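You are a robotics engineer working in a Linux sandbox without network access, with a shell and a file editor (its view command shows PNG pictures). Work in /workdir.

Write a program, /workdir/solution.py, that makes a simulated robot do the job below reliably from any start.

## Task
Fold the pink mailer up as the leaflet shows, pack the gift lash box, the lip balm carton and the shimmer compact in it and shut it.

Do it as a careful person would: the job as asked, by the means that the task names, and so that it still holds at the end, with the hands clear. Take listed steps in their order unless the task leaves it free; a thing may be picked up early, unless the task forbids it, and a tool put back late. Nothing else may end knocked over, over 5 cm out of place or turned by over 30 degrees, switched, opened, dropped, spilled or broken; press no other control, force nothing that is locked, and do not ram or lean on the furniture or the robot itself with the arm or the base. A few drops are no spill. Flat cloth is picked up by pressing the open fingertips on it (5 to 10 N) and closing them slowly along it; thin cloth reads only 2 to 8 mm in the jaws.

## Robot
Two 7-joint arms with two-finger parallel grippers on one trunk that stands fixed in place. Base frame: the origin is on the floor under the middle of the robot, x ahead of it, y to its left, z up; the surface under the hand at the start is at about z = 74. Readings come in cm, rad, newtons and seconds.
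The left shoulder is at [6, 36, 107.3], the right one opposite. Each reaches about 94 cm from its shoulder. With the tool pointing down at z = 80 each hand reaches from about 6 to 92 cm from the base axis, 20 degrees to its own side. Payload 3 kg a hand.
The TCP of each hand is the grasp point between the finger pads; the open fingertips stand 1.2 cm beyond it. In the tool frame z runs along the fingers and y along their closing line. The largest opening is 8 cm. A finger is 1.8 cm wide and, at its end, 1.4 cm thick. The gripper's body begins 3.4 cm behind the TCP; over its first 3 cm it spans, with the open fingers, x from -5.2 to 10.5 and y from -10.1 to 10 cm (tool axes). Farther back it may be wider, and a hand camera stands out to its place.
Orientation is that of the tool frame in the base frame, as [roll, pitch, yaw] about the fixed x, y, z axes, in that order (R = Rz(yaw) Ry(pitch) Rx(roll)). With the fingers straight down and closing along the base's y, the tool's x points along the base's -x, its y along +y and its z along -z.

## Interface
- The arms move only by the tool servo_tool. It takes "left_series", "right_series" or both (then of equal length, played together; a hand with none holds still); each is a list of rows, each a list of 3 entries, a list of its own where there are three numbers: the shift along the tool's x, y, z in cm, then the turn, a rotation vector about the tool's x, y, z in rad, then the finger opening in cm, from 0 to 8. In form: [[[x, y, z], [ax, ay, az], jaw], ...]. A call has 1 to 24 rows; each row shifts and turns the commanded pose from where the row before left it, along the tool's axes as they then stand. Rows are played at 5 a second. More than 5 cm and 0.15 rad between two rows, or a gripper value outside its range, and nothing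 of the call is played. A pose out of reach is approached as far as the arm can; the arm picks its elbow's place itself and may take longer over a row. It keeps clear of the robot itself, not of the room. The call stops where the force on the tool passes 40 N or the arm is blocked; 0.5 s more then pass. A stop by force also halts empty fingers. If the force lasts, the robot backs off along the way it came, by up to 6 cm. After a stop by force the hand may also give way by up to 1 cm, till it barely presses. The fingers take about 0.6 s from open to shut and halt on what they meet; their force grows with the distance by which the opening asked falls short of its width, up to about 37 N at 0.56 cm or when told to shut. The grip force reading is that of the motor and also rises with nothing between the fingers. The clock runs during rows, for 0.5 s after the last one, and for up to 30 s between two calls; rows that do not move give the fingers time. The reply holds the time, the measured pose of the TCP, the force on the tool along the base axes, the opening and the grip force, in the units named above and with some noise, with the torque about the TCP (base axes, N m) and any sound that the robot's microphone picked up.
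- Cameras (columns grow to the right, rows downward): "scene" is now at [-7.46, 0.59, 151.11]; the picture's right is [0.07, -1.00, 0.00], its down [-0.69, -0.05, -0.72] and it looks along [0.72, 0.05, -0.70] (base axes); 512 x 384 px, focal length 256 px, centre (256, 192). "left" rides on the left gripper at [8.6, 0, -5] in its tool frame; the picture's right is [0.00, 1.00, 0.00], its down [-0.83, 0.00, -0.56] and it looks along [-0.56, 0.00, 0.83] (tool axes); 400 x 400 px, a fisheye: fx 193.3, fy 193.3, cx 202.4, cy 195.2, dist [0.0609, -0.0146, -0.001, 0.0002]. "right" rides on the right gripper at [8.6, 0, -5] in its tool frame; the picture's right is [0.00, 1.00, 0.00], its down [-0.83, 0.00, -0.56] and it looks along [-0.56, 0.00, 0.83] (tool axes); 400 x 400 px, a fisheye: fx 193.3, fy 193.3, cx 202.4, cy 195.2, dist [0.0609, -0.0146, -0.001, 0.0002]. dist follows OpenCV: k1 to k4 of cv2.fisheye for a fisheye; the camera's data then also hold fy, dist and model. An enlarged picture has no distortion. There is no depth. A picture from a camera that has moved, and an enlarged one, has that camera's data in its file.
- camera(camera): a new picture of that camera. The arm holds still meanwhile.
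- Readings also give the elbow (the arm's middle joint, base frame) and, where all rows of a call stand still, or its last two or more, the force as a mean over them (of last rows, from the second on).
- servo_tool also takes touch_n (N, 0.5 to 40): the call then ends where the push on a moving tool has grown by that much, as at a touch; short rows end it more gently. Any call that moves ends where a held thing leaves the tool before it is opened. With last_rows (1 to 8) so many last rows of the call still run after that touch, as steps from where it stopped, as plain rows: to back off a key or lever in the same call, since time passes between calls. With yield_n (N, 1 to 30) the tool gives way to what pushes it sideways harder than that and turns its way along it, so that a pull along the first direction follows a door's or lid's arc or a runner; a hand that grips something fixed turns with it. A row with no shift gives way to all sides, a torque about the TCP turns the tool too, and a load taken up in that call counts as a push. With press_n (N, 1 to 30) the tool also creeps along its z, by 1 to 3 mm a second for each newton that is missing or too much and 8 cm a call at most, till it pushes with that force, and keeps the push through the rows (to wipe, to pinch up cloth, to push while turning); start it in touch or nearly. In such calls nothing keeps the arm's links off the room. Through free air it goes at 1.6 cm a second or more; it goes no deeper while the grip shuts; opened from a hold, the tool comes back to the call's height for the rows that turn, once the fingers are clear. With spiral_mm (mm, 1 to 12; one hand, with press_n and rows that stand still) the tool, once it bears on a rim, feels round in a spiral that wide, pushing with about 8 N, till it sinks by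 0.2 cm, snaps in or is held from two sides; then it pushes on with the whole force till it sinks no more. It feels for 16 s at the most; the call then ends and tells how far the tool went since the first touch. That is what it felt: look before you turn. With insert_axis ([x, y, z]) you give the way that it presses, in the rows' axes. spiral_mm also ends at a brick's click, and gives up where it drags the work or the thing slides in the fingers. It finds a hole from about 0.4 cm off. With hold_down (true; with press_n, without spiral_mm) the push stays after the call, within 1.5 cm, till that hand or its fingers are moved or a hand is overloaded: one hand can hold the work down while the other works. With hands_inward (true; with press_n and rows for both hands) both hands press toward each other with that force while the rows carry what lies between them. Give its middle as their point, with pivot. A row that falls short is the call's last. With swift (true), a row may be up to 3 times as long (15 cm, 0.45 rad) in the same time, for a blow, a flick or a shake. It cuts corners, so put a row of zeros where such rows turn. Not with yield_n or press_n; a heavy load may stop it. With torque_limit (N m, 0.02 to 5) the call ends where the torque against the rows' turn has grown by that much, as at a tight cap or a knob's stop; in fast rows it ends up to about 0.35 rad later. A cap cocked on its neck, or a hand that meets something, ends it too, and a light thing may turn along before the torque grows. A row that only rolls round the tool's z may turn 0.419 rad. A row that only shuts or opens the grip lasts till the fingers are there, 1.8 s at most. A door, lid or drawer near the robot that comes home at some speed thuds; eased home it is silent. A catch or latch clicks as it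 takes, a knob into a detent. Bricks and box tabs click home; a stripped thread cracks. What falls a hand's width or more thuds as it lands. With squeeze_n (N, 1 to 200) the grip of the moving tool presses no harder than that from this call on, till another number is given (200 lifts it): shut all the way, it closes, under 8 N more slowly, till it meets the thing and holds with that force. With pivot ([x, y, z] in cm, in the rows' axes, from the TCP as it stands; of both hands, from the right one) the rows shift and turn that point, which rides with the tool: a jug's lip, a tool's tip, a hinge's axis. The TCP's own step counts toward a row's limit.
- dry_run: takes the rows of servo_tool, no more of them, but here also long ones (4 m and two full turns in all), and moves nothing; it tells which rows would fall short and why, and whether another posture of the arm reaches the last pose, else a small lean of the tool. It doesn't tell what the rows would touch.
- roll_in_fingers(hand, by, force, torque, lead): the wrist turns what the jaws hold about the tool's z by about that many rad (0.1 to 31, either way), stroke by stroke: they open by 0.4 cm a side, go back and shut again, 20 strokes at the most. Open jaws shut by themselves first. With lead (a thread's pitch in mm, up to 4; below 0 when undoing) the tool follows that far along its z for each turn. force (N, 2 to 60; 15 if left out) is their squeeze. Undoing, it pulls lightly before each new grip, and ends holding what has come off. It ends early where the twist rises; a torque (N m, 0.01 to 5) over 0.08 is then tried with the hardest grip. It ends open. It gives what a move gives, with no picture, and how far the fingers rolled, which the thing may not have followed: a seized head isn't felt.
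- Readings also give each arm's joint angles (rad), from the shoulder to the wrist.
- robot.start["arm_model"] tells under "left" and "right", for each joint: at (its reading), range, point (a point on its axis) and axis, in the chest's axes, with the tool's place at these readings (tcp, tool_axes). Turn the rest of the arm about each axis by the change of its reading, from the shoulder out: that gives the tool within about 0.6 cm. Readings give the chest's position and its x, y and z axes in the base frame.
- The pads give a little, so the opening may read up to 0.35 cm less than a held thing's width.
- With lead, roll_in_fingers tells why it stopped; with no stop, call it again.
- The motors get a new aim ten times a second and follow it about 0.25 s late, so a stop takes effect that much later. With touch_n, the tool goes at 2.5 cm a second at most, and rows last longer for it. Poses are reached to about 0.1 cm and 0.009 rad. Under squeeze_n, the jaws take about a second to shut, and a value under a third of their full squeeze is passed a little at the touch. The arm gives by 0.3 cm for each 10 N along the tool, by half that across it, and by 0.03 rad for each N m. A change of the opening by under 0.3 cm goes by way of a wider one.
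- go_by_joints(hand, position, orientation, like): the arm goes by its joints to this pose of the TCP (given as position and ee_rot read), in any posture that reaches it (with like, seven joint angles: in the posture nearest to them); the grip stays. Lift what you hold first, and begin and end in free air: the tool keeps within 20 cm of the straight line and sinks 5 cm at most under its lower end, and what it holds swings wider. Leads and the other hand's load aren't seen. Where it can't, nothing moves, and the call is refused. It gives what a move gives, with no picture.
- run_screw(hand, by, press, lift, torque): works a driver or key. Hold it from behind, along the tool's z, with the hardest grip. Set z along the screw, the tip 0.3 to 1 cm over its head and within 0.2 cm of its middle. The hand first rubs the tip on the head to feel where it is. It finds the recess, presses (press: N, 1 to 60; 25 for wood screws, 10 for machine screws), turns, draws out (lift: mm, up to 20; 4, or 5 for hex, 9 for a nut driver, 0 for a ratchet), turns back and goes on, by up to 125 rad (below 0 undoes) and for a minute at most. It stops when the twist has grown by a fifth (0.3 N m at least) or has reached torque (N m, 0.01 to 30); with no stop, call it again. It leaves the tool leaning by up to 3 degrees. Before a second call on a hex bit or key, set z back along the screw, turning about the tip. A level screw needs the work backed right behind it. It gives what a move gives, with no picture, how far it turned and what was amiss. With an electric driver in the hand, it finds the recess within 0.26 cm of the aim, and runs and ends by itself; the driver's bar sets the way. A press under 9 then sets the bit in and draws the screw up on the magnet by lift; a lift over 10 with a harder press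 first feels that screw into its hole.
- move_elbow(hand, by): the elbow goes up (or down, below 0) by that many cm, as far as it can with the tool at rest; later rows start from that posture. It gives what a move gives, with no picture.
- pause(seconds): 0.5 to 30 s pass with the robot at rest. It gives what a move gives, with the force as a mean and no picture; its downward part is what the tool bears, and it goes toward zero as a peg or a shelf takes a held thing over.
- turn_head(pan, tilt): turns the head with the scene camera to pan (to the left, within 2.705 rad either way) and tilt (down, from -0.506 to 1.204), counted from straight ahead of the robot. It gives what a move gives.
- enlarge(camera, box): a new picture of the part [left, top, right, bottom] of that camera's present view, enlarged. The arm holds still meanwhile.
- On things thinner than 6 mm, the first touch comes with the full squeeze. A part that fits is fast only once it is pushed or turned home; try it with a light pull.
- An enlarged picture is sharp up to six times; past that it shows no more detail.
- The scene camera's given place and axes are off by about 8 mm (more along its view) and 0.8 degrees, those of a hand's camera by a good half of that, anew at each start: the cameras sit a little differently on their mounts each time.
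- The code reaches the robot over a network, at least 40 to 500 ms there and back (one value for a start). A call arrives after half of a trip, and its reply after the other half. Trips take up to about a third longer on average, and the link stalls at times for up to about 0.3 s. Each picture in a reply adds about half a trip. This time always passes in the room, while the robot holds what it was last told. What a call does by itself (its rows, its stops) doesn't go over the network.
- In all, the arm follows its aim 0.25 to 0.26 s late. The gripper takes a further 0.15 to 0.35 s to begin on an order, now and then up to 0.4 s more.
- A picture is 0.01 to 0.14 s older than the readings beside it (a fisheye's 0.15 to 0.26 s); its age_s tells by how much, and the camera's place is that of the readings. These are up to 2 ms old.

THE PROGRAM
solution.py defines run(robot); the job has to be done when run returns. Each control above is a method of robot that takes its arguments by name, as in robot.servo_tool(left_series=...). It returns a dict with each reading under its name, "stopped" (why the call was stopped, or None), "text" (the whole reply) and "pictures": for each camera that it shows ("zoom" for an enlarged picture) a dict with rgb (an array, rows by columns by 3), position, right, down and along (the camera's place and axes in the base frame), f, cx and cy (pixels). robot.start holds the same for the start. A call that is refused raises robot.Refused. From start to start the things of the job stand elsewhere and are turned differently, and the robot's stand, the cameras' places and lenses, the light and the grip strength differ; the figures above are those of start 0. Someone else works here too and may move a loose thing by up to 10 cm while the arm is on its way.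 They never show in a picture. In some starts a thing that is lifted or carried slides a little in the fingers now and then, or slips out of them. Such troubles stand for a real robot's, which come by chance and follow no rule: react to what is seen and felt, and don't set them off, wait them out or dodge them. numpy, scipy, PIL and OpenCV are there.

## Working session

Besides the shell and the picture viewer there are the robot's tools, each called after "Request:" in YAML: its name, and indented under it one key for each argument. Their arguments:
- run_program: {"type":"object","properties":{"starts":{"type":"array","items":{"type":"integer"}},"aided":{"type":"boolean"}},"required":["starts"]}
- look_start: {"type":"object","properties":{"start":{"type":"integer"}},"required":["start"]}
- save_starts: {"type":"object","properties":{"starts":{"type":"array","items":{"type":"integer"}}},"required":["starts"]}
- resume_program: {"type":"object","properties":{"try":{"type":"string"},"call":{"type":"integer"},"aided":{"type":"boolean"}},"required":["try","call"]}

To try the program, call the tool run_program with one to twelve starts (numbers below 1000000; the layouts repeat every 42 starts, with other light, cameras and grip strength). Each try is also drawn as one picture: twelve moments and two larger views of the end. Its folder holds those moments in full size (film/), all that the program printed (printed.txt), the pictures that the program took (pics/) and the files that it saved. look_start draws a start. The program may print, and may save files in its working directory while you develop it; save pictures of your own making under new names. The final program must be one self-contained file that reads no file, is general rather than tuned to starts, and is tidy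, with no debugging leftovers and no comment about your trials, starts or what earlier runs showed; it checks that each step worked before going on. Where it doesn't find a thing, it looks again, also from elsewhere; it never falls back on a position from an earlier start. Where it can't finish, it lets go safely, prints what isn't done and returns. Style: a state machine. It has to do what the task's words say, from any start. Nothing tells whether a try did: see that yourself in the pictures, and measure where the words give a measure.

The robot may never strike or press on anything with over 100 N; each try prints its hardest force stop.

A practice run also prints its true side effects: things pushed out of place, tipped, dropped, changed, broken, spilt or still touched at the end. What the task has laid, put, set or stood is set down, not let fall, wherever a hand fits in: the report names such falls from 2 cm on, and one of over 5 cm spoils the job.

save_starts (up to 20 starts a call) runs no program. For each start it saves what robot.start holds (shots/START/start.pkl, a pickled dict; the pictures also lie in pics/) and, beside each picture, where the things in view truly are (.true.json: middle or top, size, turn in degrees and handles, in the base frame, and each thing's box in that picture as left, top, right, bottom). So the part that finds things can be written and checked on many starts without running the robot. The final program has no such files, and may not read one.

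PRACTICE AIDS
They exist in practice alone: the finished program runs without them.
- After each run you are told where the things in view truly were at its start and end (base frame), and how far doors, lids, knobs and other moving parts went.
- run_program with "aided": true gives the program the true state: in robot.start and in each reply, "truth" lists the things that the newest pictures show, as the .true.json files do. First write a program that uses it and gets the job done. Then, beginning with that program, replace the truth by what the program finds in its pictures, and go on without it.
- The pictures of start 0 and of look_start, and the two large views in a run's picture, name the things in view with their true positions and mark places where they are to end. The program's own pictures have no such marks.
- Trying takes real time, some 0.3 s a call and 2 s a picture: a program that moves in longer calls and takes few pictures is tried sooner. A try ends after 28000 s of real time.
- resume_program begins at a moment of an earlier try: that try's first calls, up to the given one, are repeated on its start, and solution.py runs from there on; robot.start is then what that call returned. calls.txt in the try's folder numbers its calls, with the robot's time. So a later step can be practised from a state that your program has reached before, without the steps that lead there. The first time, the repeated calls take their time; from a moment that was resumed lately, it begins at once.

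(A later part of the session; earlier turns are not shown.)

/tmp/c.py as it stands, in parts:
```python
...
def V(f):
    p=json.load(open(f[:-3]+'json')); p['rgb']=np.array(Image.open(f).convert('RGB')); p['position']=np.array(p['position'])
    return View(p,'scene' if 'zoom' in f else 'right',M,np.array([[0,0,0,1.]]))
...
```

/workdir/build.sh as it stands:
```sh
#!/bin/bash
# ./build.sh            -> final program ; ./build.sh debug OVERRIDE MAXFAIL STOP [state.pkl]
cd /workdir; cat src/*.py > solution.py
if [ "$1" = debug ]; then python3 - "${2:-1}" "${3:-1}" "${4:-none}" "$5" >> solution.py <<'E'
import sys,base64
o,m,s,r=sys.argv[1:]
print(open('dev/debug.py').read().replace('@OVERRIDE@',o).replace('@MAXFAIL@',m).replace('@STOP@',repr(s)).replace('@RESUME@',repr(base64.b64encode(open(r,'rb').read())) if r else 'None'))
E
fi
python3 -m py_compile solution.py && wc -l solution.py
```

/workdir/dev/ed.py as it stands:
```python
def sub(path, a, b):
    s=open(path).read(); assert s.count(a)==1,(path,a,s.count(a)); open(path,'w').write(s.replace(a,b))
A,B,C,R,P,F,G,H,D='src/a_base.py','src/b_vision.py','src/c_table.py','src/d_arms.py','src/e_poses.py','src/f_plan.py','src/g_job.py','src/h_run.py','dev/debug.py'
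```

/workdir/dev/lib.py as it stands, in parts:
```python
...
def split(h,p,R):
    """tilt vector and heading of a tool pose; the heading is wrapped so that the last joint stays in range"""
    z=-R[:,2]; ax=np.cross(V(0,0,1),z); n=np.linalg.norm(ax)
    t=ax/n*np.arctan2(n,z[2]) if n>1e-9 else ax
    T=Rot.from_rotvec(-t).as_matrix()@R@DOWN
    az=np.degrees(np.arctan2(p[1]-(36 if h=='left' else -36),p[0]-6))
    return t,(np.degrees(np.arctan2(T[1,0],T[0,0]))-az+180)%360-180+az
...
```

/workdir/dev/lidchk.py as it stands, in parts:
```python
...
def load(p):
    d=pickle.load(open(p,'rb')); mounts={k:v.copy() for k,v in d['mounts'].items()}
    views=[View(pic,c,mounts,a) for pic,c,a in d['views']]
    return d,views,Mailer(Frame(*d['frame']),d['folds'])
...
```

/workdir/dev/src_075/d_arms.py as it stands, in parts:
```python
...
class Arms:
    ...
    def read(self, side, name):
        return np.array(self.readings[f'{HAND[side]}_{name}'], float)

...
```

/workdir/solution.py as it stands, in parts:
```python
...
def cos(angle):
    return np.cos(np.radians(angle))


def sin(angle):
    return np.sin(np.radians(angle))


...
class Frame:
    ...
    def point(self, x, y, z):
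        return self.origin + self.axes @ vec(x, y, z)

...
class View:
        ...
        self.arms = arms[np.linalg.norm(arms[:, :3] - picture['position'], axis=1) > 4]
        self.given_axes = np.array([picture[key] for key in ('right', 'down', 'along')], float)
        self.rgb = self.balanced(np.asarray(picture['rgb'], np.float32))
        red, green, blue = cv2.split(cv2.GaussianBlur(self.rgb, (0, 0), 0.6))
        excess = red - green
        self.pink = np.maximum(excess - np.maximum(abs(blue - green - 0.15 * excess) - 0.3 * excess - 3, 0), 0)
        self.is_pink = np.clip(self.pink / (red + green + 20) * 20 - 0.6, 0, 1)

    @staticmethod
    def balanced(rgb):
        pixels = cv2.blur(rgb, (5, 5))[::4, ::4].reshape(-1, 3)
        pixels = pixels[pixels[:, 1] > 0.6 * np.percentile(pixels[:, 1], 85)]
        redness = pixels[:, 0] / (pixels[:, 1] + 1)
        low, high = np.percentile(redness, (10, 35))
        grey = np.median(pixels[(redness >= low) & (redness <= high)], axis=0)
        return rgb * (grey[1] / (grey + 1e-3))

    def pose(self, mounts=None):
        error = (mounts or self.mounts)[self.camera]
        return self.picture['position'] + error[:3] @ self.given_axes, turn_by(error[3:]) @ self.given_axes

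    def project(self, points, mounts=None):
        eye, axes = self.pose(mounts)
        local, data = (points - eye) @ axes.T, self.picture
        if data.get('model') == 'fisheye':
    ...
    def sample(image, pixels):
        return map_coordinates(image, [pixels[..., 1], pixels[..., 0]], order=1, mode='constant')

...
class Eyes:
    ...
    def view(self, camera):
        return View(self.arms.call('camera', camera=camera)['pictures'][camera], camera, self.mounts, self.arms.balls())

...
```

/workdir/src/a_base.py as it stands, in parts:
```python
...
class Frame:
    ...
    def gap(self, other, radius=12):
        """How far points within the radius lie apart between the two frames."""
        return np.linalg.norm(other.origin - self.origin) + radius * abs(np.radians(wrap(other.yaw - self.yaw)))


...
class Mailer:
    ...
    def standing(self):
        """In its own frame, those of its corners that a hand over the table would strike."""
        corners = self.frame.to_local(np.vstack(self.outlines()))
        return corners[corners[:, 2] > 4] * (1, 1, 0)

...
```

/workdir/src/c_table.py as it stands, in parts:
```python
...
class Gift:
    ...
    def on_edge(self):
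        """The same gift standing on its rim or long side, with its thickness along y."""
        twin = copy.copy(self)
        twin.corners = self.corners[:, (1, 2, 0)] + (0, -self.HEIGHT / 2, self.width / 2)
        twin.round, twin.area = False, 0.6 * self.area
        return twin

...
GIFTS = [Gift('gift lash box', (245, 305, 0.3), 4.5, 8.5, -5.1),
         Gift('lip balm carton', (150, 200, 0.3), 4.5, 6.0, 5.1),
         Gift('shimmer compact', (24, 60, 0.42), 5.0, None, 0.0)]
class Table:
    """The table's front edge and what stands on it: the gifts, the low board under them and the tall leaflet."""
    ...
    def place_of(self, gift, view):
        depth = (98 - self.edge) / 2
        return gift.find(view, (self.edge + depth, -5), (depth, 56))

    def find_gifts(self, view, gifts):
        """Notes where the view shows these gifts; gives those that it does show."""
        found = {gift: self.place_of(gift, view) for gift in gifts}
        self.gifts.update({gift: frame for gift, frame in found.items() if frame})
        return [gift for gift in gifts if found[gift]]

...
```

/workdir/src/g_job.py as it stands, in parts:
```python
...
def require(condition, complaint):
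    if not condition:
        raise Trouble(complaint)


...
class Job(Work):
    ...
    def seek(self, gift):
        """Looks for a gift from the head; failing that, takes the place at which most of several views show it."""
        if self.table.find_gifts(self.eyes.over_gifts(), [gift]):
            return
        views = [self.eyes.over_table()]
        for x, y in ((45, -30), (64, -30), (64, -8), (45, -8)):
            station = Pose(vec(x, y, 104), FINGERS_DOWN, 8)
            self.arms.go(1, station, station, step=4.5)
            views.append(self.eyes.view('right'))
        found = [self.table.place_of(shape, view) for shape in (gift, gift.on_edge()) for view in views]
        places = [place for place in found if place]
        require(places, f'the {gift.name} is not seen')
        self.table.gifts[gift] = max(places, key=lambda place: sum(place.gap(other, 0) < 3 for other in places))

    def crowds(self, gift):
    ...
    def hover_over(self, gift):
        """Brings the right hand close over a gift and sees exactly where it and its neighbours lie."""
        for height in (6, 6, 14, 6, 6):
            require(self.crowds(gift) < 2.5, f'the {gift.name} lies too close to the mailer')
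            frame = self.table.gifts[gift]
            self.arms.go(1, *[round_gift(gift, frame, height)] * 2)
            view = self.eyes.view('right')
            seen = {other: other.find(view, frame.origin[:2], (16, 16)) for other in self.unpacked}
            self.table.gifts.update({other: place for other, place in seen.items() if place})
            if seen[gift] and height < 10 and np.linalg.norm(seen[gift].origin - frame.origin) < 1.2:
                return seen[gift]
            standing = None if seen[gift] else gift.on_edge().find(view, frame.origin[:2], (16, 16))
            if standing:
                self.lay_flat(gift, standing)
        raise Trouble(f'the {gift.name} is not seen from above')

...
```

Request:
run_program:
  starts: [11,35,22]
  aided: true

```text
start 11: the program ran to its end; ended at 308 s after 170 calls; force stops 0; side effects: pr shimmer on the floor; pr shimmer was dropped, not set down; shimmer compact was let fall 73 cm into its place; picture: runs/078_start11/film.png
truly, at the start (base frame, cm): pink mailer middle [63.9, 20.6, 74.1], turned -61.0 degrees; gift lash box middle [67.1, -22.9, 75.4], turned -180.0 degrees; pink mailer inside top [64.2, 20.8, 74.3], turned -61.0 degrees; lip balm carton middle [75.9, -22.8, 75.4], turned -180.0 degrees; shimmer compact middle [84.7, -22.8, 75.4], turned 90.0 degrees; pink mailer back wall middle [72.3, 25.2, 74.1], turned to -0.0 degrees (shut 90.0, open 0.0); pink mailer left outer wall middle [57.4, 32.5, 74.1], turned to 0.0 degrees (shut 90.0, open 0.0); pink mailer left back ear middle [66.0, 36.4, 74.1], turned to 0.0 degrees (shut 90.0, open 0.0); pink mailer left wall top middle [55.7, 35.5, 74.1], turned to 0.0 degrees (shut 90.0, open 0.0); pink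 mailer front wall middle [55.5, 16.1, 74.1], turned to 0.0 degrees (shut 90.0, open 0.0); pink mailer left front ear middle [49.4, 27.4, 74.1], turned to -0.0 degrees (shut 90.0, open 0.0); pink mailer left inner wall middle [54.1, 38.5, 74.1], turned to 0.0 degrees (shut 90.0, open 0.0); pink mailer lid middle [80.5, 29.7, 74.1], turned to 0.0 degrees (shut 90.0, open 0.0); pink mailer left lid wing middle [75.1, 39.9, 74.1], turned to 0.0 degrees (shut 90.0, open 0.0); pink mailer right back ear middle [78.3, 13.8, 74.1], turned to 0.0 degrees (shut 90.0, open 0.0); pink mailer right outer wall middle [70.3, 8.7, 74.1], turned to 0.0 degrees (shut 90.0, open 0.0)
truly, at the end (base frame, cm): pink mailer middle [63.9, 20.6, 74.1], turned -61.0 degrees; gift lash box middle [67.1, -22.9, 75.4], turned -180.0 degrees; pink mailer inside top [64.2, 20.8, 74.3], turned -61.0 degrees; lip balm carton middle [51.5, -24.5, 74.8], turned 100.0 degrees; shimmer compact middle [38.1, -10.7, 0.8], turned 129.0 degrees; pink mailer left inner wall middle [54.1, 38.5, 74.1], turned to 0.0 degrees (shut 90.0, open 0.0); pink mailer left wall top middle [55.7, 35.5, 74.1], turned to 0.0 degrees (shut 90.0, open 0.0); pink mailer left front ear middle [49.4, 27.4, 74.1], turned to -0.0 degrees (shut 90.0, open 0.0); pink mailer left outer wall middle [57.4, 32.5, 74.1], turned to 0.0 degrees (shut 90.0, open 0.0); pink mailer left back ear middle [66.0, 36.4, 74.1], turned to 0.0 degrees (shut 90.0, open 0.0)
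truly, parts that move: pink mailer back wall turns from 90 (shut) to 0 (open) degrees: -0 at the start, -0 to -0 on the way, -0 at the end; pink mailer left outer wall turns from 90 (shut) to 0 (open) degrees: 0 at the start, 0 to 0 on the way, 0 at the end; pink mailer left back ear turns from 90 (shut) to 0 (open) degrees: 0 at the start, 0 to 0 on the way, 0 at the end; pink mailer left wall top turns from 90 (shut) to 0 (open) degrees: 0 at the start, 0 to 0 on the way, 0 at the end; pink mailer front wall turns from 90 (shut) to 0 (open) degrees: 0 at the start, 0 to 0 on the way, 0 at the end; pink mailer left front ear turns from 90 (shut) to 0 (open) degrees: -0 at the start, -0 to -0 on the way, -0 at the end; pink mailer left inner wall turns from 90 (shut) to 0 (open) degrees: 0 at the start, 0 to 0 on the way, 0 at the end; pink mailer lid turns from 90 (shut) to 0 (open) degrees: 0 at the start, 0 to 0 on the way, 0 at the end
   at [ 42.  -12.   76.4]
stood shimmer compact [([38.1, -10.7, 0.8], 129.0)] t 66
   seek [ 84.9 -58.4]
   lay_flat [ 75.9 -66.9] 96
   force [-0.7 -1.1  0.6]
   lay_flat [ 67.6 -76.6] 99
   force [-0.7 -0.1 -0.6]
   lay_flat [ 63.3 -88.6] 91
   force [-0.1 -0.2 -0.4]
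   trouble the shimmer compact is not seen from above
after trouble shimmer compact [] t 133
   seek [ 61.2 -41.2]
   lay_flat [ 57.2 -56.2] 110
   force [ 0.1 -0.5 -0.6]
   lay_flat [ 56.6 -66.3] 105
   force [-0.6  0.7 -0.1]
   lay_flat [ 59.2 -79.5] 109
   force [-0.3  0.4  0.3]
   lay_flat [ 59.8 -86.2] 102
   force [-0.3 -0.4  0. ]
   lay_flat [ 60.2 -90. ] 104
   force [ 0.   0.  -0.7]
   trouble the shimmer compact is not seen from above
after trouble shimmer compact [] t 222
   at [ 52.1 -28.   76.5]
stood lip balm carton [([52.0, -27.5, 76.2], 100.0)] t 261
   seek [ 53.1 -28. ]
   lay_flat [ 51.5 -27.4] 188
   force [ 0.3 -0.2  0.1]
   HELD 4.45
after lip balm carton [([51.5, -24.5, 74.8], 100.0)] t 308

start 35: the program ran to its end; ended at 238 s after 140 calls; force stops 0; side effects: pr shimmer on the floor; pr shimmer was dropped, not set down; shimmer compact was let fall 74 cm into its place; picture: runs/078_start35/film.png
truly, at the start (base frame, cm): pink mailer middle [57.0, 24.4, 74.1], turned -71.0 degrees; gift lash box middle [74.7, -15.4, 75.4], turned 67.0 degrees; pink mailer inside top [57.4, 24.6, 74.3], turned -71.0 degrees; lip balm carton middle [71.3, -23.5, 75.4], turned 67.0 degrees; shimmer compact middle [67.9, -31.6, 75.4], turned -23.0 degrees; pink mailer front wall middle [48.0, 21.3, 74.1], turned to 0.0 degrees (shut 90.0, open 0.0); gift board middle [71.3, -23.5, 74.3], turned -23.0 degrees; pink mailer left front ear middle [43.9, 33.5, 74.1], turned to -0.0 degrees (shut 90.0, open 0.0); pink mailer left outer wall middle [52.6, 37.2, 74.1], turned to 0.0 degrees (shut 90.0, open 0.0); pink mailer right front ear middle [52.3, 9.2, 74.1], turned to -0.0 degrees (shut 90.0, open 0.0); pink mailer left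 wall top middle [51.5, 40.5, 74.1], turned to 0.0 degrees (shut 90.0, open 0.0); pink mailer right outer wall middle [61.4, 11.7, 74.1], turned to 0.0 degrees (shut 90.0, open 0.0); pink mailer left inner wall middle [50.4, 43.7, 74.1], turned to 0.0 degrees (shut 90.0, open 0.0); pink mailer back wall middle [66.1, 27.5, 74.1], turned to -0.0 degrees (shut 90.0, open 0.0); pink mailer left back ear middle [61.7, 39.7, 74.1], turned to 0.0 degrees (shut 90.0, open 0.0); pink mailer right wall top middle [62.6, 8.4, 74.1], turned to 0.0 degrees (shut 90.0, open 0.0)
truly, at the end (base frame, cm): pink mailer middle [57.0, 24.4, 74.1], turned -71.0 degrees; gift lash box middle [74.7, -15.4, 75.4], turned 67.0 degrees; pink mailer inside top [57.4, 24.6, 74.3], turned -71.0 degrees; lip balm carton middle [49.2, -26.0, 74.8], turned -34.0 degrees; shimmer compact middle [37.8, -16.4, 0.8], turned -75.0 degrees; pink mailer left inner wall middle [50.4, 43.7, 74.1], turned to 0.0 degrees (shut 90.0, open 0.0); pink mailer left wall top middle [51.5, 40.5, 74.1], turned to 0.0 degrees (shut 90.0, open 0.0); pink mailer left front ear middle [43.9, 33.5, 74.1], turned to -0.0 degrees (shut 90.0, open 0.0); pink mailer left outer wall middle [52.6, 37.2, 74.1], turned to 0.0 degrees (shut 90.0, open 0.0); pink mailer left back ear middle [61.7, 39.7, 74.1], turned to 0.0 degrees (shut 90.0, open 0.0); pink mailer front wall middle [48.0, 21.3, 74.1], turned to 0.0 degrees (shut 90.0, open 0.0)
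truly, parts that move: pink mailer front wall turns from 90 (shut) to 0 (open) degrees: 0 at the start, 0 to 0 on the way, 0 at the end; pink mailer left front ear turns from 90 (shut) to 0 (open) degrees: -0 at the start, -0 to -0 on the way, -0 at the end; pink mailer left outer wall turns from 90 (shut) to 0 (open) degrees: 0 at the start, 0 to 0 on the way, 0 at the end; pink mailer right front ear turns from 90 (shut) to 0 (open) degrees: -0 at the start, -0 to -0 on the way, -0 at the end; pink mailer left wall top turns from 90 (shut) to 0 (open) degrees: 0 at the start, 0 to 0 on the way, 0 at the end; pink mailer right outer wall turns from 90 (shut) to 0 (open) degrees: 0 at the start, 0 to 0 on the way, 0 at the end; pink mailer left inner wall turns from 90 (shut) to 0 (open) degrees: 0 at the start, 0 to 0 on the way, 0 at the end; pink mailer back wall turns from 90 (shut) to 0 (open) degrees: -0 at the start, -0 to -0 on the way, -0 at the end
   at [ 41.9 -12.   76.2]
stood shimmer compact [([37.8, -16.4, 0.8], -75.0)] t 60
   seek [ 74.1 -52.2]
   lay_flat [ 78.5 -56.2] 341
   force [ 0.  -0.6  0. ]
   lay_flat [ 73.4 -62.8] 93
   force [-0.2 -0.4  0.3]
   lay_flat [ 58.3 -51.1] -72
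   force [ 0.5  0.3 -0.4]
   lay_flat [ 57.2 -62.3] 104
   force [ 1.  -0.9 -0.9]
   lay_flat [ 56.8 -71. ] 103
   force [ 0.1 -0.5  0. ]
   trouble the shimmer compact is not seen from above
after trouble shimmer compact [([37.8, -16.4, 0.8], -75.0)] t 138
   seek [ 87.6 -47.8]
   lay_flat [ 94.1 -59.5] -32
   trouble the right hand fell 7 cm short
after trouble shimmer compact [([37.8, -16.4, 0.8], -75.0)] t 167
   at [ 52.  -28.   76.5]
stood lip balm carton [([51.6, -27.8, 76.2], 145.0)] t 204
   seek [ 52.5 -28.1]
   lay_flat [ 51.4 -28.4] 60
   force [ 0.3  0.4 -0.2]
   HELD 4.43
after lip balm carton [([49.2, -26.0, 74.8], -34.0)] t 238

start 22: the program ran to its end; ended at 244 s after 116 calls; force stops 0; side effects: none; picture: runs/078_start22/film.png
truly, at the start (base frame, cm): pink mailer middle [58.7, 15.7, 74.1], turned -46.0 degrees; gift lash box middle [83.8, -19.0, 75.4], turned 31.0 degrees; pink mailer inside top [59.0, 16.0, 74.3], turned -46.0 degrees; lip balm carton middle [76.2, -23.5, 75.4], turned 31.0 degrees; shimmer compact middle [68.6, -28.0, 75.4], turned -59.0 degrees; gift board middle [76.2, -23.5, 74.3], turned -59.0 degrees; pink mailer left outer wall middle [49.4, 25.5, 74.1], turned to 0.0 degrees (shut 90.0, open 0.0); pink mailer left wall top middle [47.0, 28.0, 74.1], turned to 0.0 degrees (shut 90.0, open 0.0); pink mailer left front ear middle [43.0, 18.6, 74.1], turned to -0.0 degrees (shut 90.0, open 0.0); pink mailer left inner wall middle [44.7, 30.5, 74.1], turned to 0.0 degrees (shut 90.0, open 0.0); pink mailer left back ear middle [56.7, 31.5, 74.1], turned to 0.0 degrees (shut 90.0, open 0.0); pink mailer front wall middle [51.8, 9.2, 74.1], turned to 0.0 degrees (shut 90.0, open 0.0);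 pink mailer back wall middle [65.7, 22.3, 74.1], turned to -0.0 degrees (shut 90.0, open 0.0); pink mailer right front ear middle [60.8, -0.1, 74.1], turned to -0.0 degrees (shut 90.0, open 0.0); pink mailer left lid wing middle [64.6, 37.2, 74.1], turned to 0.0 degrees (shut 90.0, open 0.0); pink mailer lid middle [72.5, 28.8, 74.1], turned to 0.0 degrees (shut 90.0, open 0.0)
truly, at the end (base frame, cm): 
truly, parts that move: pink mailer left outer wall turns from 90 (shut) to 0 (open) degrees: 0 at the start, 0 to 0 on the way, 0 at the end; pink mailer left wall top turns from 90 (shut) to 0 (open) degrees: 0 at the start, 0 to 0 on the way, 0 at the end; pink mailer left front ear turns from 90 (shut) to 0 (open) degrees: -0 at the start, -0 to -0 on the way, -0 at the end; pink mailer left inner wall turns from 90 (shut) to 0 (open) degrees: 0 at the start, 0 to 0 on the way, 0 at the end; pink mailer left back ear turns from 90 (shut) to 0 (open) degrees: 0 at the start, 0 to 0 on the way, 0 at the end; pink mailer front wall turns from 90 (shut) to 0 (open) degrees: 0 at the start, 0 to 0 on the way, 0 at the end; pink mailer back wall turns from 90 (shut) to 0 (open) degrees: -0 at the start, -0 to -0 on the way, -0 at the end; pink mailer right front ear turns from 90 (shut) to 0 (open) degrees: -0 at the start, -0 to -0 on the way, -0 at the end
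   at [ 41.9 -12.1  76.4]
stood shimmer compact [([40.4, -13.2, 76.5], -144.0)] t 88
   seek [ 40.9 -13.4]
   lay_flat [ 40.2 -13.5] 40
   force [-0.7  0.2 -0.6]
   HELD 4.88
after shimmer compact [] t 135
   at [ 51.9 -28.   76.3]
stood lip balm carton [] t 181
   seek [ 51.6 -29.1]
   lay_flat [ 51.4 -28.1] 145
   force [-0.1  0.9 -1.4]
   HELD 4.48
after lip balm carton [] t 243
```

```bash
cd /workdir; cat > /tmp/e.py <<'E'
exec(open('dev/ed.py').read())
sub(G,'''        found = [self.table.place_of(shape, view) for shape in (gift, gift.on_edge()) for view in views]
        places = [place for place in found if place]
        require(places, f'the {gift.name} is not seen')
        self.table.gifts[gift] = max(places, key=lambda place: sum(place.gap(other, 0) < 3 for other in places))
''','''        place = self.table.agreed_place(gift, views)
        require(place, f'the {gift.name} is not seen')
        self.table.gifts[gift] = place
''')
sub(G,'''"""Looks for a gift from the head; failing that, takes the place at which most of several views show it."""''','''"""Looks for a gift with the head's camera, and failing that with the right hand's too."""''')
sub(C,'''    def find_gifts(self, view, gifts):
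''','''    def agreed_place(self, gift, views):
        """Where most of the views show the gift, flat or on its edge; None unless two of them agree."""
        found = [(view, self.place_of(shape, view)) for shape in (gift, gift.on_edge()) for view in views]
        votes = {place: len({view for view, other in found if other and place.gap(other, 0) < 2.5})
                 for _, place in found if place}
        return max((place for place in votes if votes[place] > 1), key=votes.get, default=None)

    def find_gifts(self, view, gifts):
''')
sub(G,'''            if standing:
''','''            if standing and standing.gap(frame, 0) < 4:
''')
E
python3 /tmp/e.py; ./build.sh; cat > /tmp/d.py <<'E'
exec(open('/tmp/c.py').read().split("if __name__")[0])
for d in ['runs/076_start461']+sorted(glob.glob('runs/078_*')):
    fs=sorted(glob.glob(d+'/pics/*.png'))
    st=lambda f: 'right' in f and abs(json.load(open(f[:-3]+'json'))['position'][2]-108.8)<1
    for i in range(1,len(fs)-3):
        if 'zoom' in fs[i-1] and all(st(f) for f in fs[i:i+4]):
            t=Table.__new__(Table); t.edge=36
            for g in GIFTS[:0:-1]:
                p=t.agreed_place(g,[V(f) for f in fs[i-1:i+4]]); print(d,fs[i][-13:-10],g.name,p and p.origin[:2], 'head:',(q:=t.place_of(g,V(fs[i-2]))) and q.origin[:2])
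E
timeout 200 python3 /tmp/d.py
```

```text
1961 solution.py
runs/076_start461 406 shimmer compact [ 65.57 -21.55] head: None
runs/076_start461 406 lip balm carton None head: [49.38 16.93]
runs/076_start461 440 shimmer compact [ 65.5  -21.61] head: None
runs/076_start461 440 lip balm carton None head: [49.38 16.93]
runs/076_start461 470 shimmer compact [ 65.5  -21.58] head: None
runs/076_start461 470 lip balm carton None head: [49.38 16.93]
runs/076_start461 504 shimmer compact [ 65.55 -21.56] head: None
runs/076_start461 504 lip balm carton None head: [49.38 16.93]
runs/078_start11 047 shimmer compact [ 72.6 -50.9] head: None
runs/078_start11 047 lip balm carton [ 75.32 -22.38] head: [ 75.43 -22.44]
runs/078_start11 097 shimmer compact None head: None
runs/078_start11 097 lip balm carton [ 75.32 -22.38] head: [ 75.43 -22.44]
runs/078_start11 174 shimmer compact [ 76.38 -54.38] head: None
runs/078_start11 174 lip balm carton [ 52.18 -27.93] head: None
runs/078_start22 114 shimmer compact [ 42.26 -15.03] head: [ 42.42 -15.07]
runs/078_start22 114 lip balm carton [ 51.6  -29.39] head: None
runs/078_start35 048 shimmer compact None head: None
runs/078_start35 048 lip balm carton [ 70.94 -22.92] head: [ 71.18 -23.02]
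runs/078_start35 105 shimmer compact None head: None
runs/078_start35 105 lip balm carton [ 70.98 -22.92] head: [ 71.16 -23.04]
```

```bash
cd /workdir; cat > /tmp/e.py <<'E'
exec(open('dev/ed.py').read())
sub(C,'''        votes = {place: len({view for view, other in found if other and place.gap(other, 0) < 2.5})
                 for _, place in found if place}
''','''        found = [(view, place) for view, place in found if place and self.surrounds(place, view)]
        votes = {place: len({view for view, other in found if place.gap(other, 0) < 2.5}) for _, place in found}
''')
sub(C,'''    def agreed_place(self, gift, views):
''','''    @staticmethod
    def surrounds(place, view):
        """Whether the view shows the light top of the table on most sides of this place."""
        ring = np.array([place.point(7 * cos(angle), 7 * sin(angle), 0) for angle in range(0, 360, 15)])
        blue = view.rgb[..., 2]
        return np.median(view.sample(blue, view.project(ring))) > 0.6 * np.percentile(blue, 90)

    def agreed_place(self, gift, views):
''')
E
python3 /tmp/e.py; ./build.sh; sed -i 's/^for d in/_s=Table.surrounds\ndef s(p,v):\n    ring = np.array([p.point(7 * cos(a), 7 * sin(a), 0) for a in range(0, 360, 15)]); b=v.rgb[...,2]; print(f"({p.y:.0f}:{np.median(v.sample(b,v.project(ring)))\/np.percentile(b,90):.2f})",end=""); return _s(p,v)\nTable.surrounds=staticmethod(s)\nfor d in/' /tmp/d.py; timeout 200 python3 /tmp/d.py | cut -c1-200 | tail -14; awk 'length>120' solution.py | wc -l; (N=1 timeout 100 python3 dev/mock.py 1 2>&1 | tail -3 | cut -c1-200)
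```

```text
1968 solution.py
(16:0.14)(-22:1.00)(-21:0.99)(-55:0.24)(-51:0.15)runs/076_start461 504 shimmer compact [ 65.55 -21.56] head: None
(17:0.55)(17:0.58)runs/076_start461 504 lip balm carton None head: [49.38 16.93]
(22:0.12)(-51:0.14)(-52:0.23)(-52:0.15)runs/078_start11 047 shimmer compact None head: None
(-22:0.94)(-23:0.96)(-23:0.92)(-23:0.75)(-23:0.94)(-22:0.93)(-23:0.94)(-23:0.92)(-22:0.74)runs/078_start11 047 lip balm carton [ 75.32 -22.38] head: [ 75.43 -22.44]
(-28:0.27)(-43:0.16)(-50:0.15)runs/078_start11 097 shimmer compact None head: None
(-22:0.94)(-23:0.96)(-23:0.92)(-23:0.74)(-23:0.94)(-22:0.94)(-23:0.91)(-23:0.92)(-22:0.74)(-22:0.89)runs/078_start11 097 lip balm carton [ 75.32 -22.38] head: [ 75.43 -22.44]
(-43:0.34)(-54:0.15)(-55:0.14)(-43:0.17)(21:0.38)runs/078_start11 174 shimmer compact None head: None
(-28:0.80)(-28:0.71)(-27:0.91)(-28:0.96)(-28:0.91)(-27:0.82)(-27:0.71)runs/078_start11 174 lip balm carton [ 52.18 -27.93] head: None
(-15:0.97)(-15:0.74)(-15:0.96)(-16:1.00)(-53:0.25)runs/078_start22 114 shimmer compact [ 42.26 -15.03] head: [ 42.42 -15.07]
(-29:0.85)(-28:0.94)(-28:0.96)(-28:0.95)(-28:0.86)(-29:0.70)runs/078_start22 114 lip balm carton [ 51.6  -29.39] head: None
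(-52:0.15)(-52:0.14)(-40:0.49)(-51:0.13)(-50:0.15)(-43:0.30)(20:0.40)runs/078_start35 048 shimmer compact None head: None
(-23:0.94)(-24:0.98)(-24:0.93)(-24:0.69)(-23:0.85)(-23:0.91)(-24:0.96)(-24:0.92)(-23:0.82)runs/078_start35 048 lip balm carton [ 70.94 -22.92] head: [ 71.18 -23.02]
(-52:0.15)(-28:0.22)(-59:0.13)(-51:0.13)(-61:0.14)runs/078_start35 105 shimmer compact None head: None
(-23:0.93)(-24:0.97)(-24:0.92)(-24:0.70)(-24:0.89)(-23:0.91)(-24:0.96)(-24:0.91)(-23:0.83)runs/078_start35 105 lip balm carton [ 70.98 -22.92] head: [ 71.16 -23.04]
0
1 (56,10,-86) (49,24,-90) (52,15,-90) t933 n305 gj18
      roll_in:419 gap 5.5 gap -1.5 [2 3] L[ 0.4  0.4 -0.1  2.5  0.3  0.3 -0. ] R[ 0.7  0.6  0.1  2.  -0.2  0.5 -0.6]
```

```bash
cd /workdir; ./build.sh; cp solution.py dev/final_079.py; tail -3 solution.py | cut -c1-130
```

```text
1968 solution.py
                failures = 0
            state = following or to_do[0]
    print('Not done: ' + ', '.join(state.value for state in to_do) + '.' if to_do else 'The mailer is packed and shut.')
```

Request:
run_program:
  starts: [503,504,506,510,511,512,516,518,519,522,524,528]

```text
start 503: the program ran to its end; ended at 776 s after 429 calls; force stops 0; side effects: none; picture: runs/079_start503/film.png
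truly, at the start (base frame, cm): pink mailer middle [65.0, -3.6, 74.1], turned -21.0 degrees; gift lash box middle [56.9, -33.2, 75.4], turned -169.0 degrees; pink mailer inside top [65.2, -3.2, 74.3], turned -21.0 degrees; lip balm carton middle [65.6, -31.5, 75.4], turned -169.0 degrees; shimmer compact middle [74.2, -29.9, 75.4], turned 101.0 degrees; pink mailer left outer wall middle [52.4, 1.3, 74.1], turned to 0.0 degrees (shut 90.0, open 0.0); pink mailer left wall top middle [49.2, 2.5, 74.1], turned to 0.0 degrees (shut 90.0, open 0.0); pink mailer left back ear middle [56.4, 9.8, 74.1], turned to 0.0 degrees (shut 90.0, open 0.0); pink mailer left inner wall middle [46.0, 3.8, 74.1], turned to 0.0 degrees (shut 90.0, open 0.0); pink mailer left front ear middle [49.6, -7.7, 74.1], turned to -0.0 degrees (shut 90.0, open 0.0); pink mailer back wall middle [68.5, 5.3, 74.1], turned to -0.0 degrees (shut 90.0, open 0.0); pink mailer front wall middle [61.6, -12.5, 74.1], turned to 0.0 degrees (shut 90.0, open 0.0); pink mailer left lid wing middle [61.1, 18.4, 74.1], turned to 0.0 degrees (shut 90.0, open 0.0); gift board middle [65.6, -31.5, 74.3], turned 101.0 degrees; pink mailer lid middle [71.8, 14.1, 74.1], turned to 0.0 degrees (shut 90.0, open 0.0); pink mailer right outer wall middle [77.6, -8.5, 74.1], turned to 0.0 degrees (shut 90.0, open 0.0)
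truly, at the end (base frame, cm): pink mailer middle [50.9, 14.8, 74.1], turned -90.0 degrees; pink mailer left wall top middle [50.8, 24.8, 80.5], turned to 88.0 degrees (shut 90.0, open 0.0); pink mailer left outer wall middle [50.8, 25.2, 77.3], turned to 89.6 degrees (shut 90.0, open 0.0); pink mailer left inner wall middle [50.8, 24.5, 77.4], turned to 91.3 degrees (shut 90.0, open 0.0); gift board middle [65.6, -31.5, 74.3], turned 101.0 degrees; pink mailer lid middle [50.9, 14.8, 80.2], turned to 90.9 degrees (shut 90.0, open 0.0); pink mailer front wall middle [44.3, 14.8, 77.3], turned to 87.0 degrees (shut 90.0, open 0.0); pink mailer tuck flap middle [44.7, 14.8, 77.2], turned to 88.7 degrees (shut 90.0, open 0.0)
truly, parts that move: pink mailer left outer wall turns from 90 (shut) to 0 (open) degrees: 0 at the start, 0 to 90.4 on the way, 89.6 at the end; pink mailer left wall top turns from 90 (shut) to 0 (open) degrees: 0 at the start, 0 to 97.9 on the way, 88 at the end; pink mailer left back ear turns from 90 (shut) to 0 (open) degrees: 0 at the start, -44 to 146.6 on the way, 89.6 at the end; pink mailer left inner wall turns from 90 (shut) to 0 (open) degrees: 0 at the start, 0 to 110.7 on the way, 91.3 at the end; pink mailer left front ear turns from 90 (shut) to 0 (open) degrees: -0 at the start, -0 to 158.7 on the way, 89.5 at the end; pink mailer back wall turns from 90 (shut) to 0 (open) degrees: -0 at the start, -0 to 152.1 on the way, 91.2 at the end; pink mailer front wall turns from 90 (shut) to 0 (open) degrees: 0 at the start, 0 to 98.6 on the way, 87 at the end; pink mailer left lid wing turns from 90 (shut) to 0 (open) degrees: 0 at the start, 0 to 172 on the way, 93.2 at the end
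The mailer is packed and shut.

start 504: the program ran to its end; ended at 867 s after 458 calls; force stops 0; side effects: none; picture: runs/079_start504/film.png
truly, at the start (base frame, cm): pink mailer middle [69.0, 25.3, 74.1], turned -5.0 degrees; gift lash box middle [62.0, -10.8, 75.4], turned -152.0 degrees; pink mailer inside top [69.1, 25.7, 74.3], turned -5.0 degrees; lip balm carton middle [69.8, -6.6, 75.4], turned -152.0 degrees; shimmer compact middle [77.5, -2.4, 75.4], turned 118.0 degrees; pink mailer left inner wall middle [48.7, 27.2, 74.1], turned to 0.0 degrees (shut 90.0, open 0.0); pink mailer left wall top middle [52.1, 26.9, 74.1], turned to 0.0 degrees (shut 90.0, open 0.0); pink mailer left outer wall middle [55.6, 26.6, 74.1], turned to 0.0 degrees (shut 90.0, open 0.0); pink mailer left front ear middle [55.4, 17.1, 74.1], turned to -0.0 degrees (shut 90.0, open 0.0); pink mailer left back ear middle [57.1, 35.9, 74.1], turned to 0.0 degrees (shut 90.0, open 0.0); pink mailer front wall middle [68.2, 15.8, 74.1], turned to 0.0 degrees (shut 90.0, open 0.0); pink mailer left lid wing middle [59.3, 45.4, 74.1], turned to 0.0 degrees (shut 90.0, open 0.0); pink mailer back wall middle [69.9, 34.8, 74.1], turned to -0.0 degrees (shut 90.0, open 0.0); gift board middle [69.8, -6.6, 74.3], turned 118.0 degrees; pink mailer lid middle [70.8, 44.2, 74.1], turned to 0.0 degrees (shut 90.0, open 0.0); pink mailer right outer wall middle [82.5, 24.1, 74.1], turned to 0.0 degrees (shut 90.0, open 0.0)
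truly, at the end (base frame, cm): pink mailer middle [52.6, 16.7, 74.1], turned -91.0 degrees; pink mailer left wall top middle [52.8, 26.7, 80.5], turned to 89.4 degrees (shut 90.0, open 0.0); pink mailer left front ear middle [49.1, 26.8, 77.4], turned to 89.5 degrees (shut 90.0, open 0.0); pink mailer left outer wall middle [52.8, 27.0, 77.3], turned to 89.6 degrees (shut 90.0, open 0.0); pink mailer left inner wall middle [52.8, 26.3, 77.4], turned to 89.9 degrees (shut 90.0, open 0.0); pink mailer front wall middle [46.0, 16.8, 77.3], turned to 85.8 degrees (shut 90.0, open 0.0); pink mailer tuck flap middle [46.5, 16.8, 77.2], turned to 88.6 degrees (shut 90.0, open 0.0); pink mailer lid middle [52.7, 16.7, 80.2], turned to 90.9 degrees (shut 90.0, open 0.0)
truly, parts that move: pink mailer left inner wall turns from 90 (shut) to 0 (open) degrees: 0 at the start, 0 to 110.7 on the way, 89.9 at the end; pink mailer left wall top turns from 90 (shut) to 0 (open) degrees: 0 at the start, 0 to 96.8 on the way, 89.4 at the end; pink mailer left outer wall turns from 90 (shut) to 0 (open) degrees: 0 at the start, 0 to 90.4 on the way, 89.6 at the end; pink mailer left front ear turns from 90 (shut) to 0 (open) degrees: -0 at the start, -0 to 157.3 on the way, 89.5 at the end; pink mailer left back ear turns from 90 (shut) to 0 (open) degrees: 0 at the start, -40 to 145.3 on the way, 89.6 at the end; pink mailer front wall turns from 90 (shut) to 0 (open) degrees: 0 at the start, 0 to 97 on the way, 85.8 at the end; pink mailer left lid wing turns from 90 (shut) to 0 (open) degrees: 0 at the start, 0 to 172 on the way, 94.1 at the end; pink mailer back wall turns from 90 (shut) to 0 (open) degrees: -0 at the start, -0 to 151.1 on the way, 91.2 at the end
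The mailer is packed and shut.

start 506: the program ran to its end; ended at 855 s after 449 calls; force stops 0; side effects: none; picture: runs/079_start506/film.png
truly, at the start (base frame, cm): pink mailer middle [54.4, 25.4, 74.1], turned -91.0 degrees; gift lash box middle [56.0, -25.9, 75.4], turned -152.0 degrees; pink mailer inside top [54.8, 25.4, 74.3], turned -91.0 degrees; lip balm carton middle [63.7, -21.8, 75.4], turned -152.0 degrees; shimmer compact middle [71.5, -17.6, 75.4], turned 118.0 degrees; gift board middle [63.7, -21.8, 74.3], turned 118.0 degrees; pink mailer back wall middle [63.9, 25.2, 74.1], turned to -0.0 degrees (shut 90.0, open 0.0); pink mailer left back ear middle [64.1, 38.1, 74.1], turned to 0.0 degrees (shut 90.0, open 0.0); pink mailer left outer wall middle [54.6, 38.9, 74.1], turned to 0.0 degrees (shut 90.0, open 0.0); pink mailer lid middle [73.3, 25.0, 74.1], turned to 0.0 degrees (shut 90.0, open 0.0); pink mailer front wall middle [44.8, 25.6, 74.1], turned to 0.0 degrees (shut 90.0, open 0.0); pink mailer left wall top middle [54.7, 42.4, 74.1], turned to 0.0 degrees (shut 90.0, open 0.0); pink mailer right back ear middle [63.5, 12.4, 74.1], turned to 0.0 degrees (shut 90.0, open 0.0); pink mailer left lid wing middle [73.7, 36.6, 74.1], turned to 0.0 degrees (shut 90.0, open 0.0); pink mailer right outer wall middle [54.1, 11.9, 74.1], turned to 0.0 degrees (shut 90.0, open 0.0); pink mailer left front ear middle [45.2, 38.5, 74.1], turned to -0.0 degrees (shut 90.0, open 0.0)
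truly, at the end (base frame, cm): pink mailer middle [52.1, 21.8, 74.1], turned -91.0 degrees; pink mailer left wall top middle [52.3, 31.8, 80.5], turned to 89.0 degrees (shut 90.0, open 0.0); pink mailer left front ear middle [48.5, 31.9, 77.4], turned to 89.5 degrees (shut 90.0, open 0.0); pink mailer left outer wall middle [52.3, 32.1, 77.3], turned to 89.6 degrees (shut 90.0, open 0.0); pink mailer left inner wall middle [52.3, 31.4, 77.4], turned to 90.4 degrees (shut 90.0, open 0.0); pink mailer front wall middle [45.4, 21.9, 77.3], turned to 85.1 degrees (shut 90.0, open 0.0); pink mailer lid middle [52.1, 21.8, 80.2], turned to 90.9 degrees (shut 90.0, open 0.0); pink mailer tuck flap middle [45.9, 21.9, 77.2], turned to 88.6 degrees (shut 90.0, open 0.0); pink mailer back wall middle [58.4, 21.6, 77.3], turned to 91.2 degrees (shut 90.0, open 0.0)
truly, parts that move: pink mailer back wall turns from 90 (shut) to 0 (open) degrees: -0 at the start, -0 to 152.2 on the way, 91.2 at the end; pink mailer left back ear turns from 90 (shut) to 0 (open) degrees: 0 at the start, -44.1 to 146.6 on the way, 89.6 at the end; pink mailer left outer wall turns from 90 (shut) to 0 (open) degrees: 0 at the start, 0 to 90.4 on the way, 89.6 at the end; pink mailer lid turns from 90 (shut) to 0 (open) degrees: 0 at the start, -2.9 to 92.2 on the way, 90.9 at the end; pink mailer front wall turns from 90 (shut) to 0 (open) degrees: 0 at the start, 0 to 97.4 on the way, 85.1 at the end; pink mailer left wall top turns from 90 (shut) to 0 (open) degrees: 0 at the start, 0 to 98.3 on the way, 89 at the end; pink mailer right back ear turns from 90 (shut) to 0 (open) degrees: 0 at the start, -44.1 to 145.7 on the way, 89.6 at the end; pink mailer left lid wing turns from 90 (shut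) to 0 (open) degrees: 0 at the start, 0 to 172 on the way, 94.2 at the end
Could not pack the lip balm carton: the lip balm carton is not in the fingers.
The mailer is packed and shut.

start 510: the program ran to its end; ended at 928 s after 455 calls; force stops 0; side effects: none; picture: runs/079_start510/film.png
truly, at the start (base frame, cm): pink mailer middle [60.2, 22.3, 74.1], turned -53.0 degrees; gift lash box middle [53.0, -12.8, 75.4], turned -174.0 degrees; pink mailer inside top [60.5, 22.6, 74.3], turned -53.0 degrees; lip balm carton middle [61.7, -11.8, 75.4], turned -174.0 degrees; shimmer compact middle [70.5, -10.9, 75.4], turned 96.0 degrees; pink mailer left front ear middle [44.9, 26.8, 74.1], turned to -0.0 degrees (shut 90.0, open 0.0); pink mailer left outer wall middle [52.0, 33.1, 74.1], turned to 0.0 degrees (shut 90.0, open 0.0); pink mailer left wall top middle [49.9, 35.8, 74.1], turned to 0.0 degrees (shut 90.0, open 0.0); pink mailer left inner wall middle [47.8, 38.6, 74.1], turned to 0.0 degrees (shut 90.0, open 0.0); pink mailer front wall middle [52.6, 16.6, 74.1], turned to 0.0 degrees (shut 90.0, open 0.0); gift board middle [61.7, -11.8, 74.3], turned 96.0 degrees; pink mailer left back ear middle [59.9, 38.3, 74.1], turned to 0.0 degrees (shut 90.0, open 0.0); pink mailer back wall middle [67.8, 28.1, 74.1], turned to -0.0 degrees (shut 90.0, open 0.0); pink mailer right front ear middle [60.5, 6.4, 74.1], turned to -0.0 degrees (shut 90.0, open 0.0); pink mailer left lid wing middle [68.4, 43.1, 74.1], turned to 0.0 degrees (shut 90.0, open 0.0); pink mailer right outer wall middle [68.4, 11.6, 74.1], turned to 0.0 degrees (shut 90.0, open 0.0)
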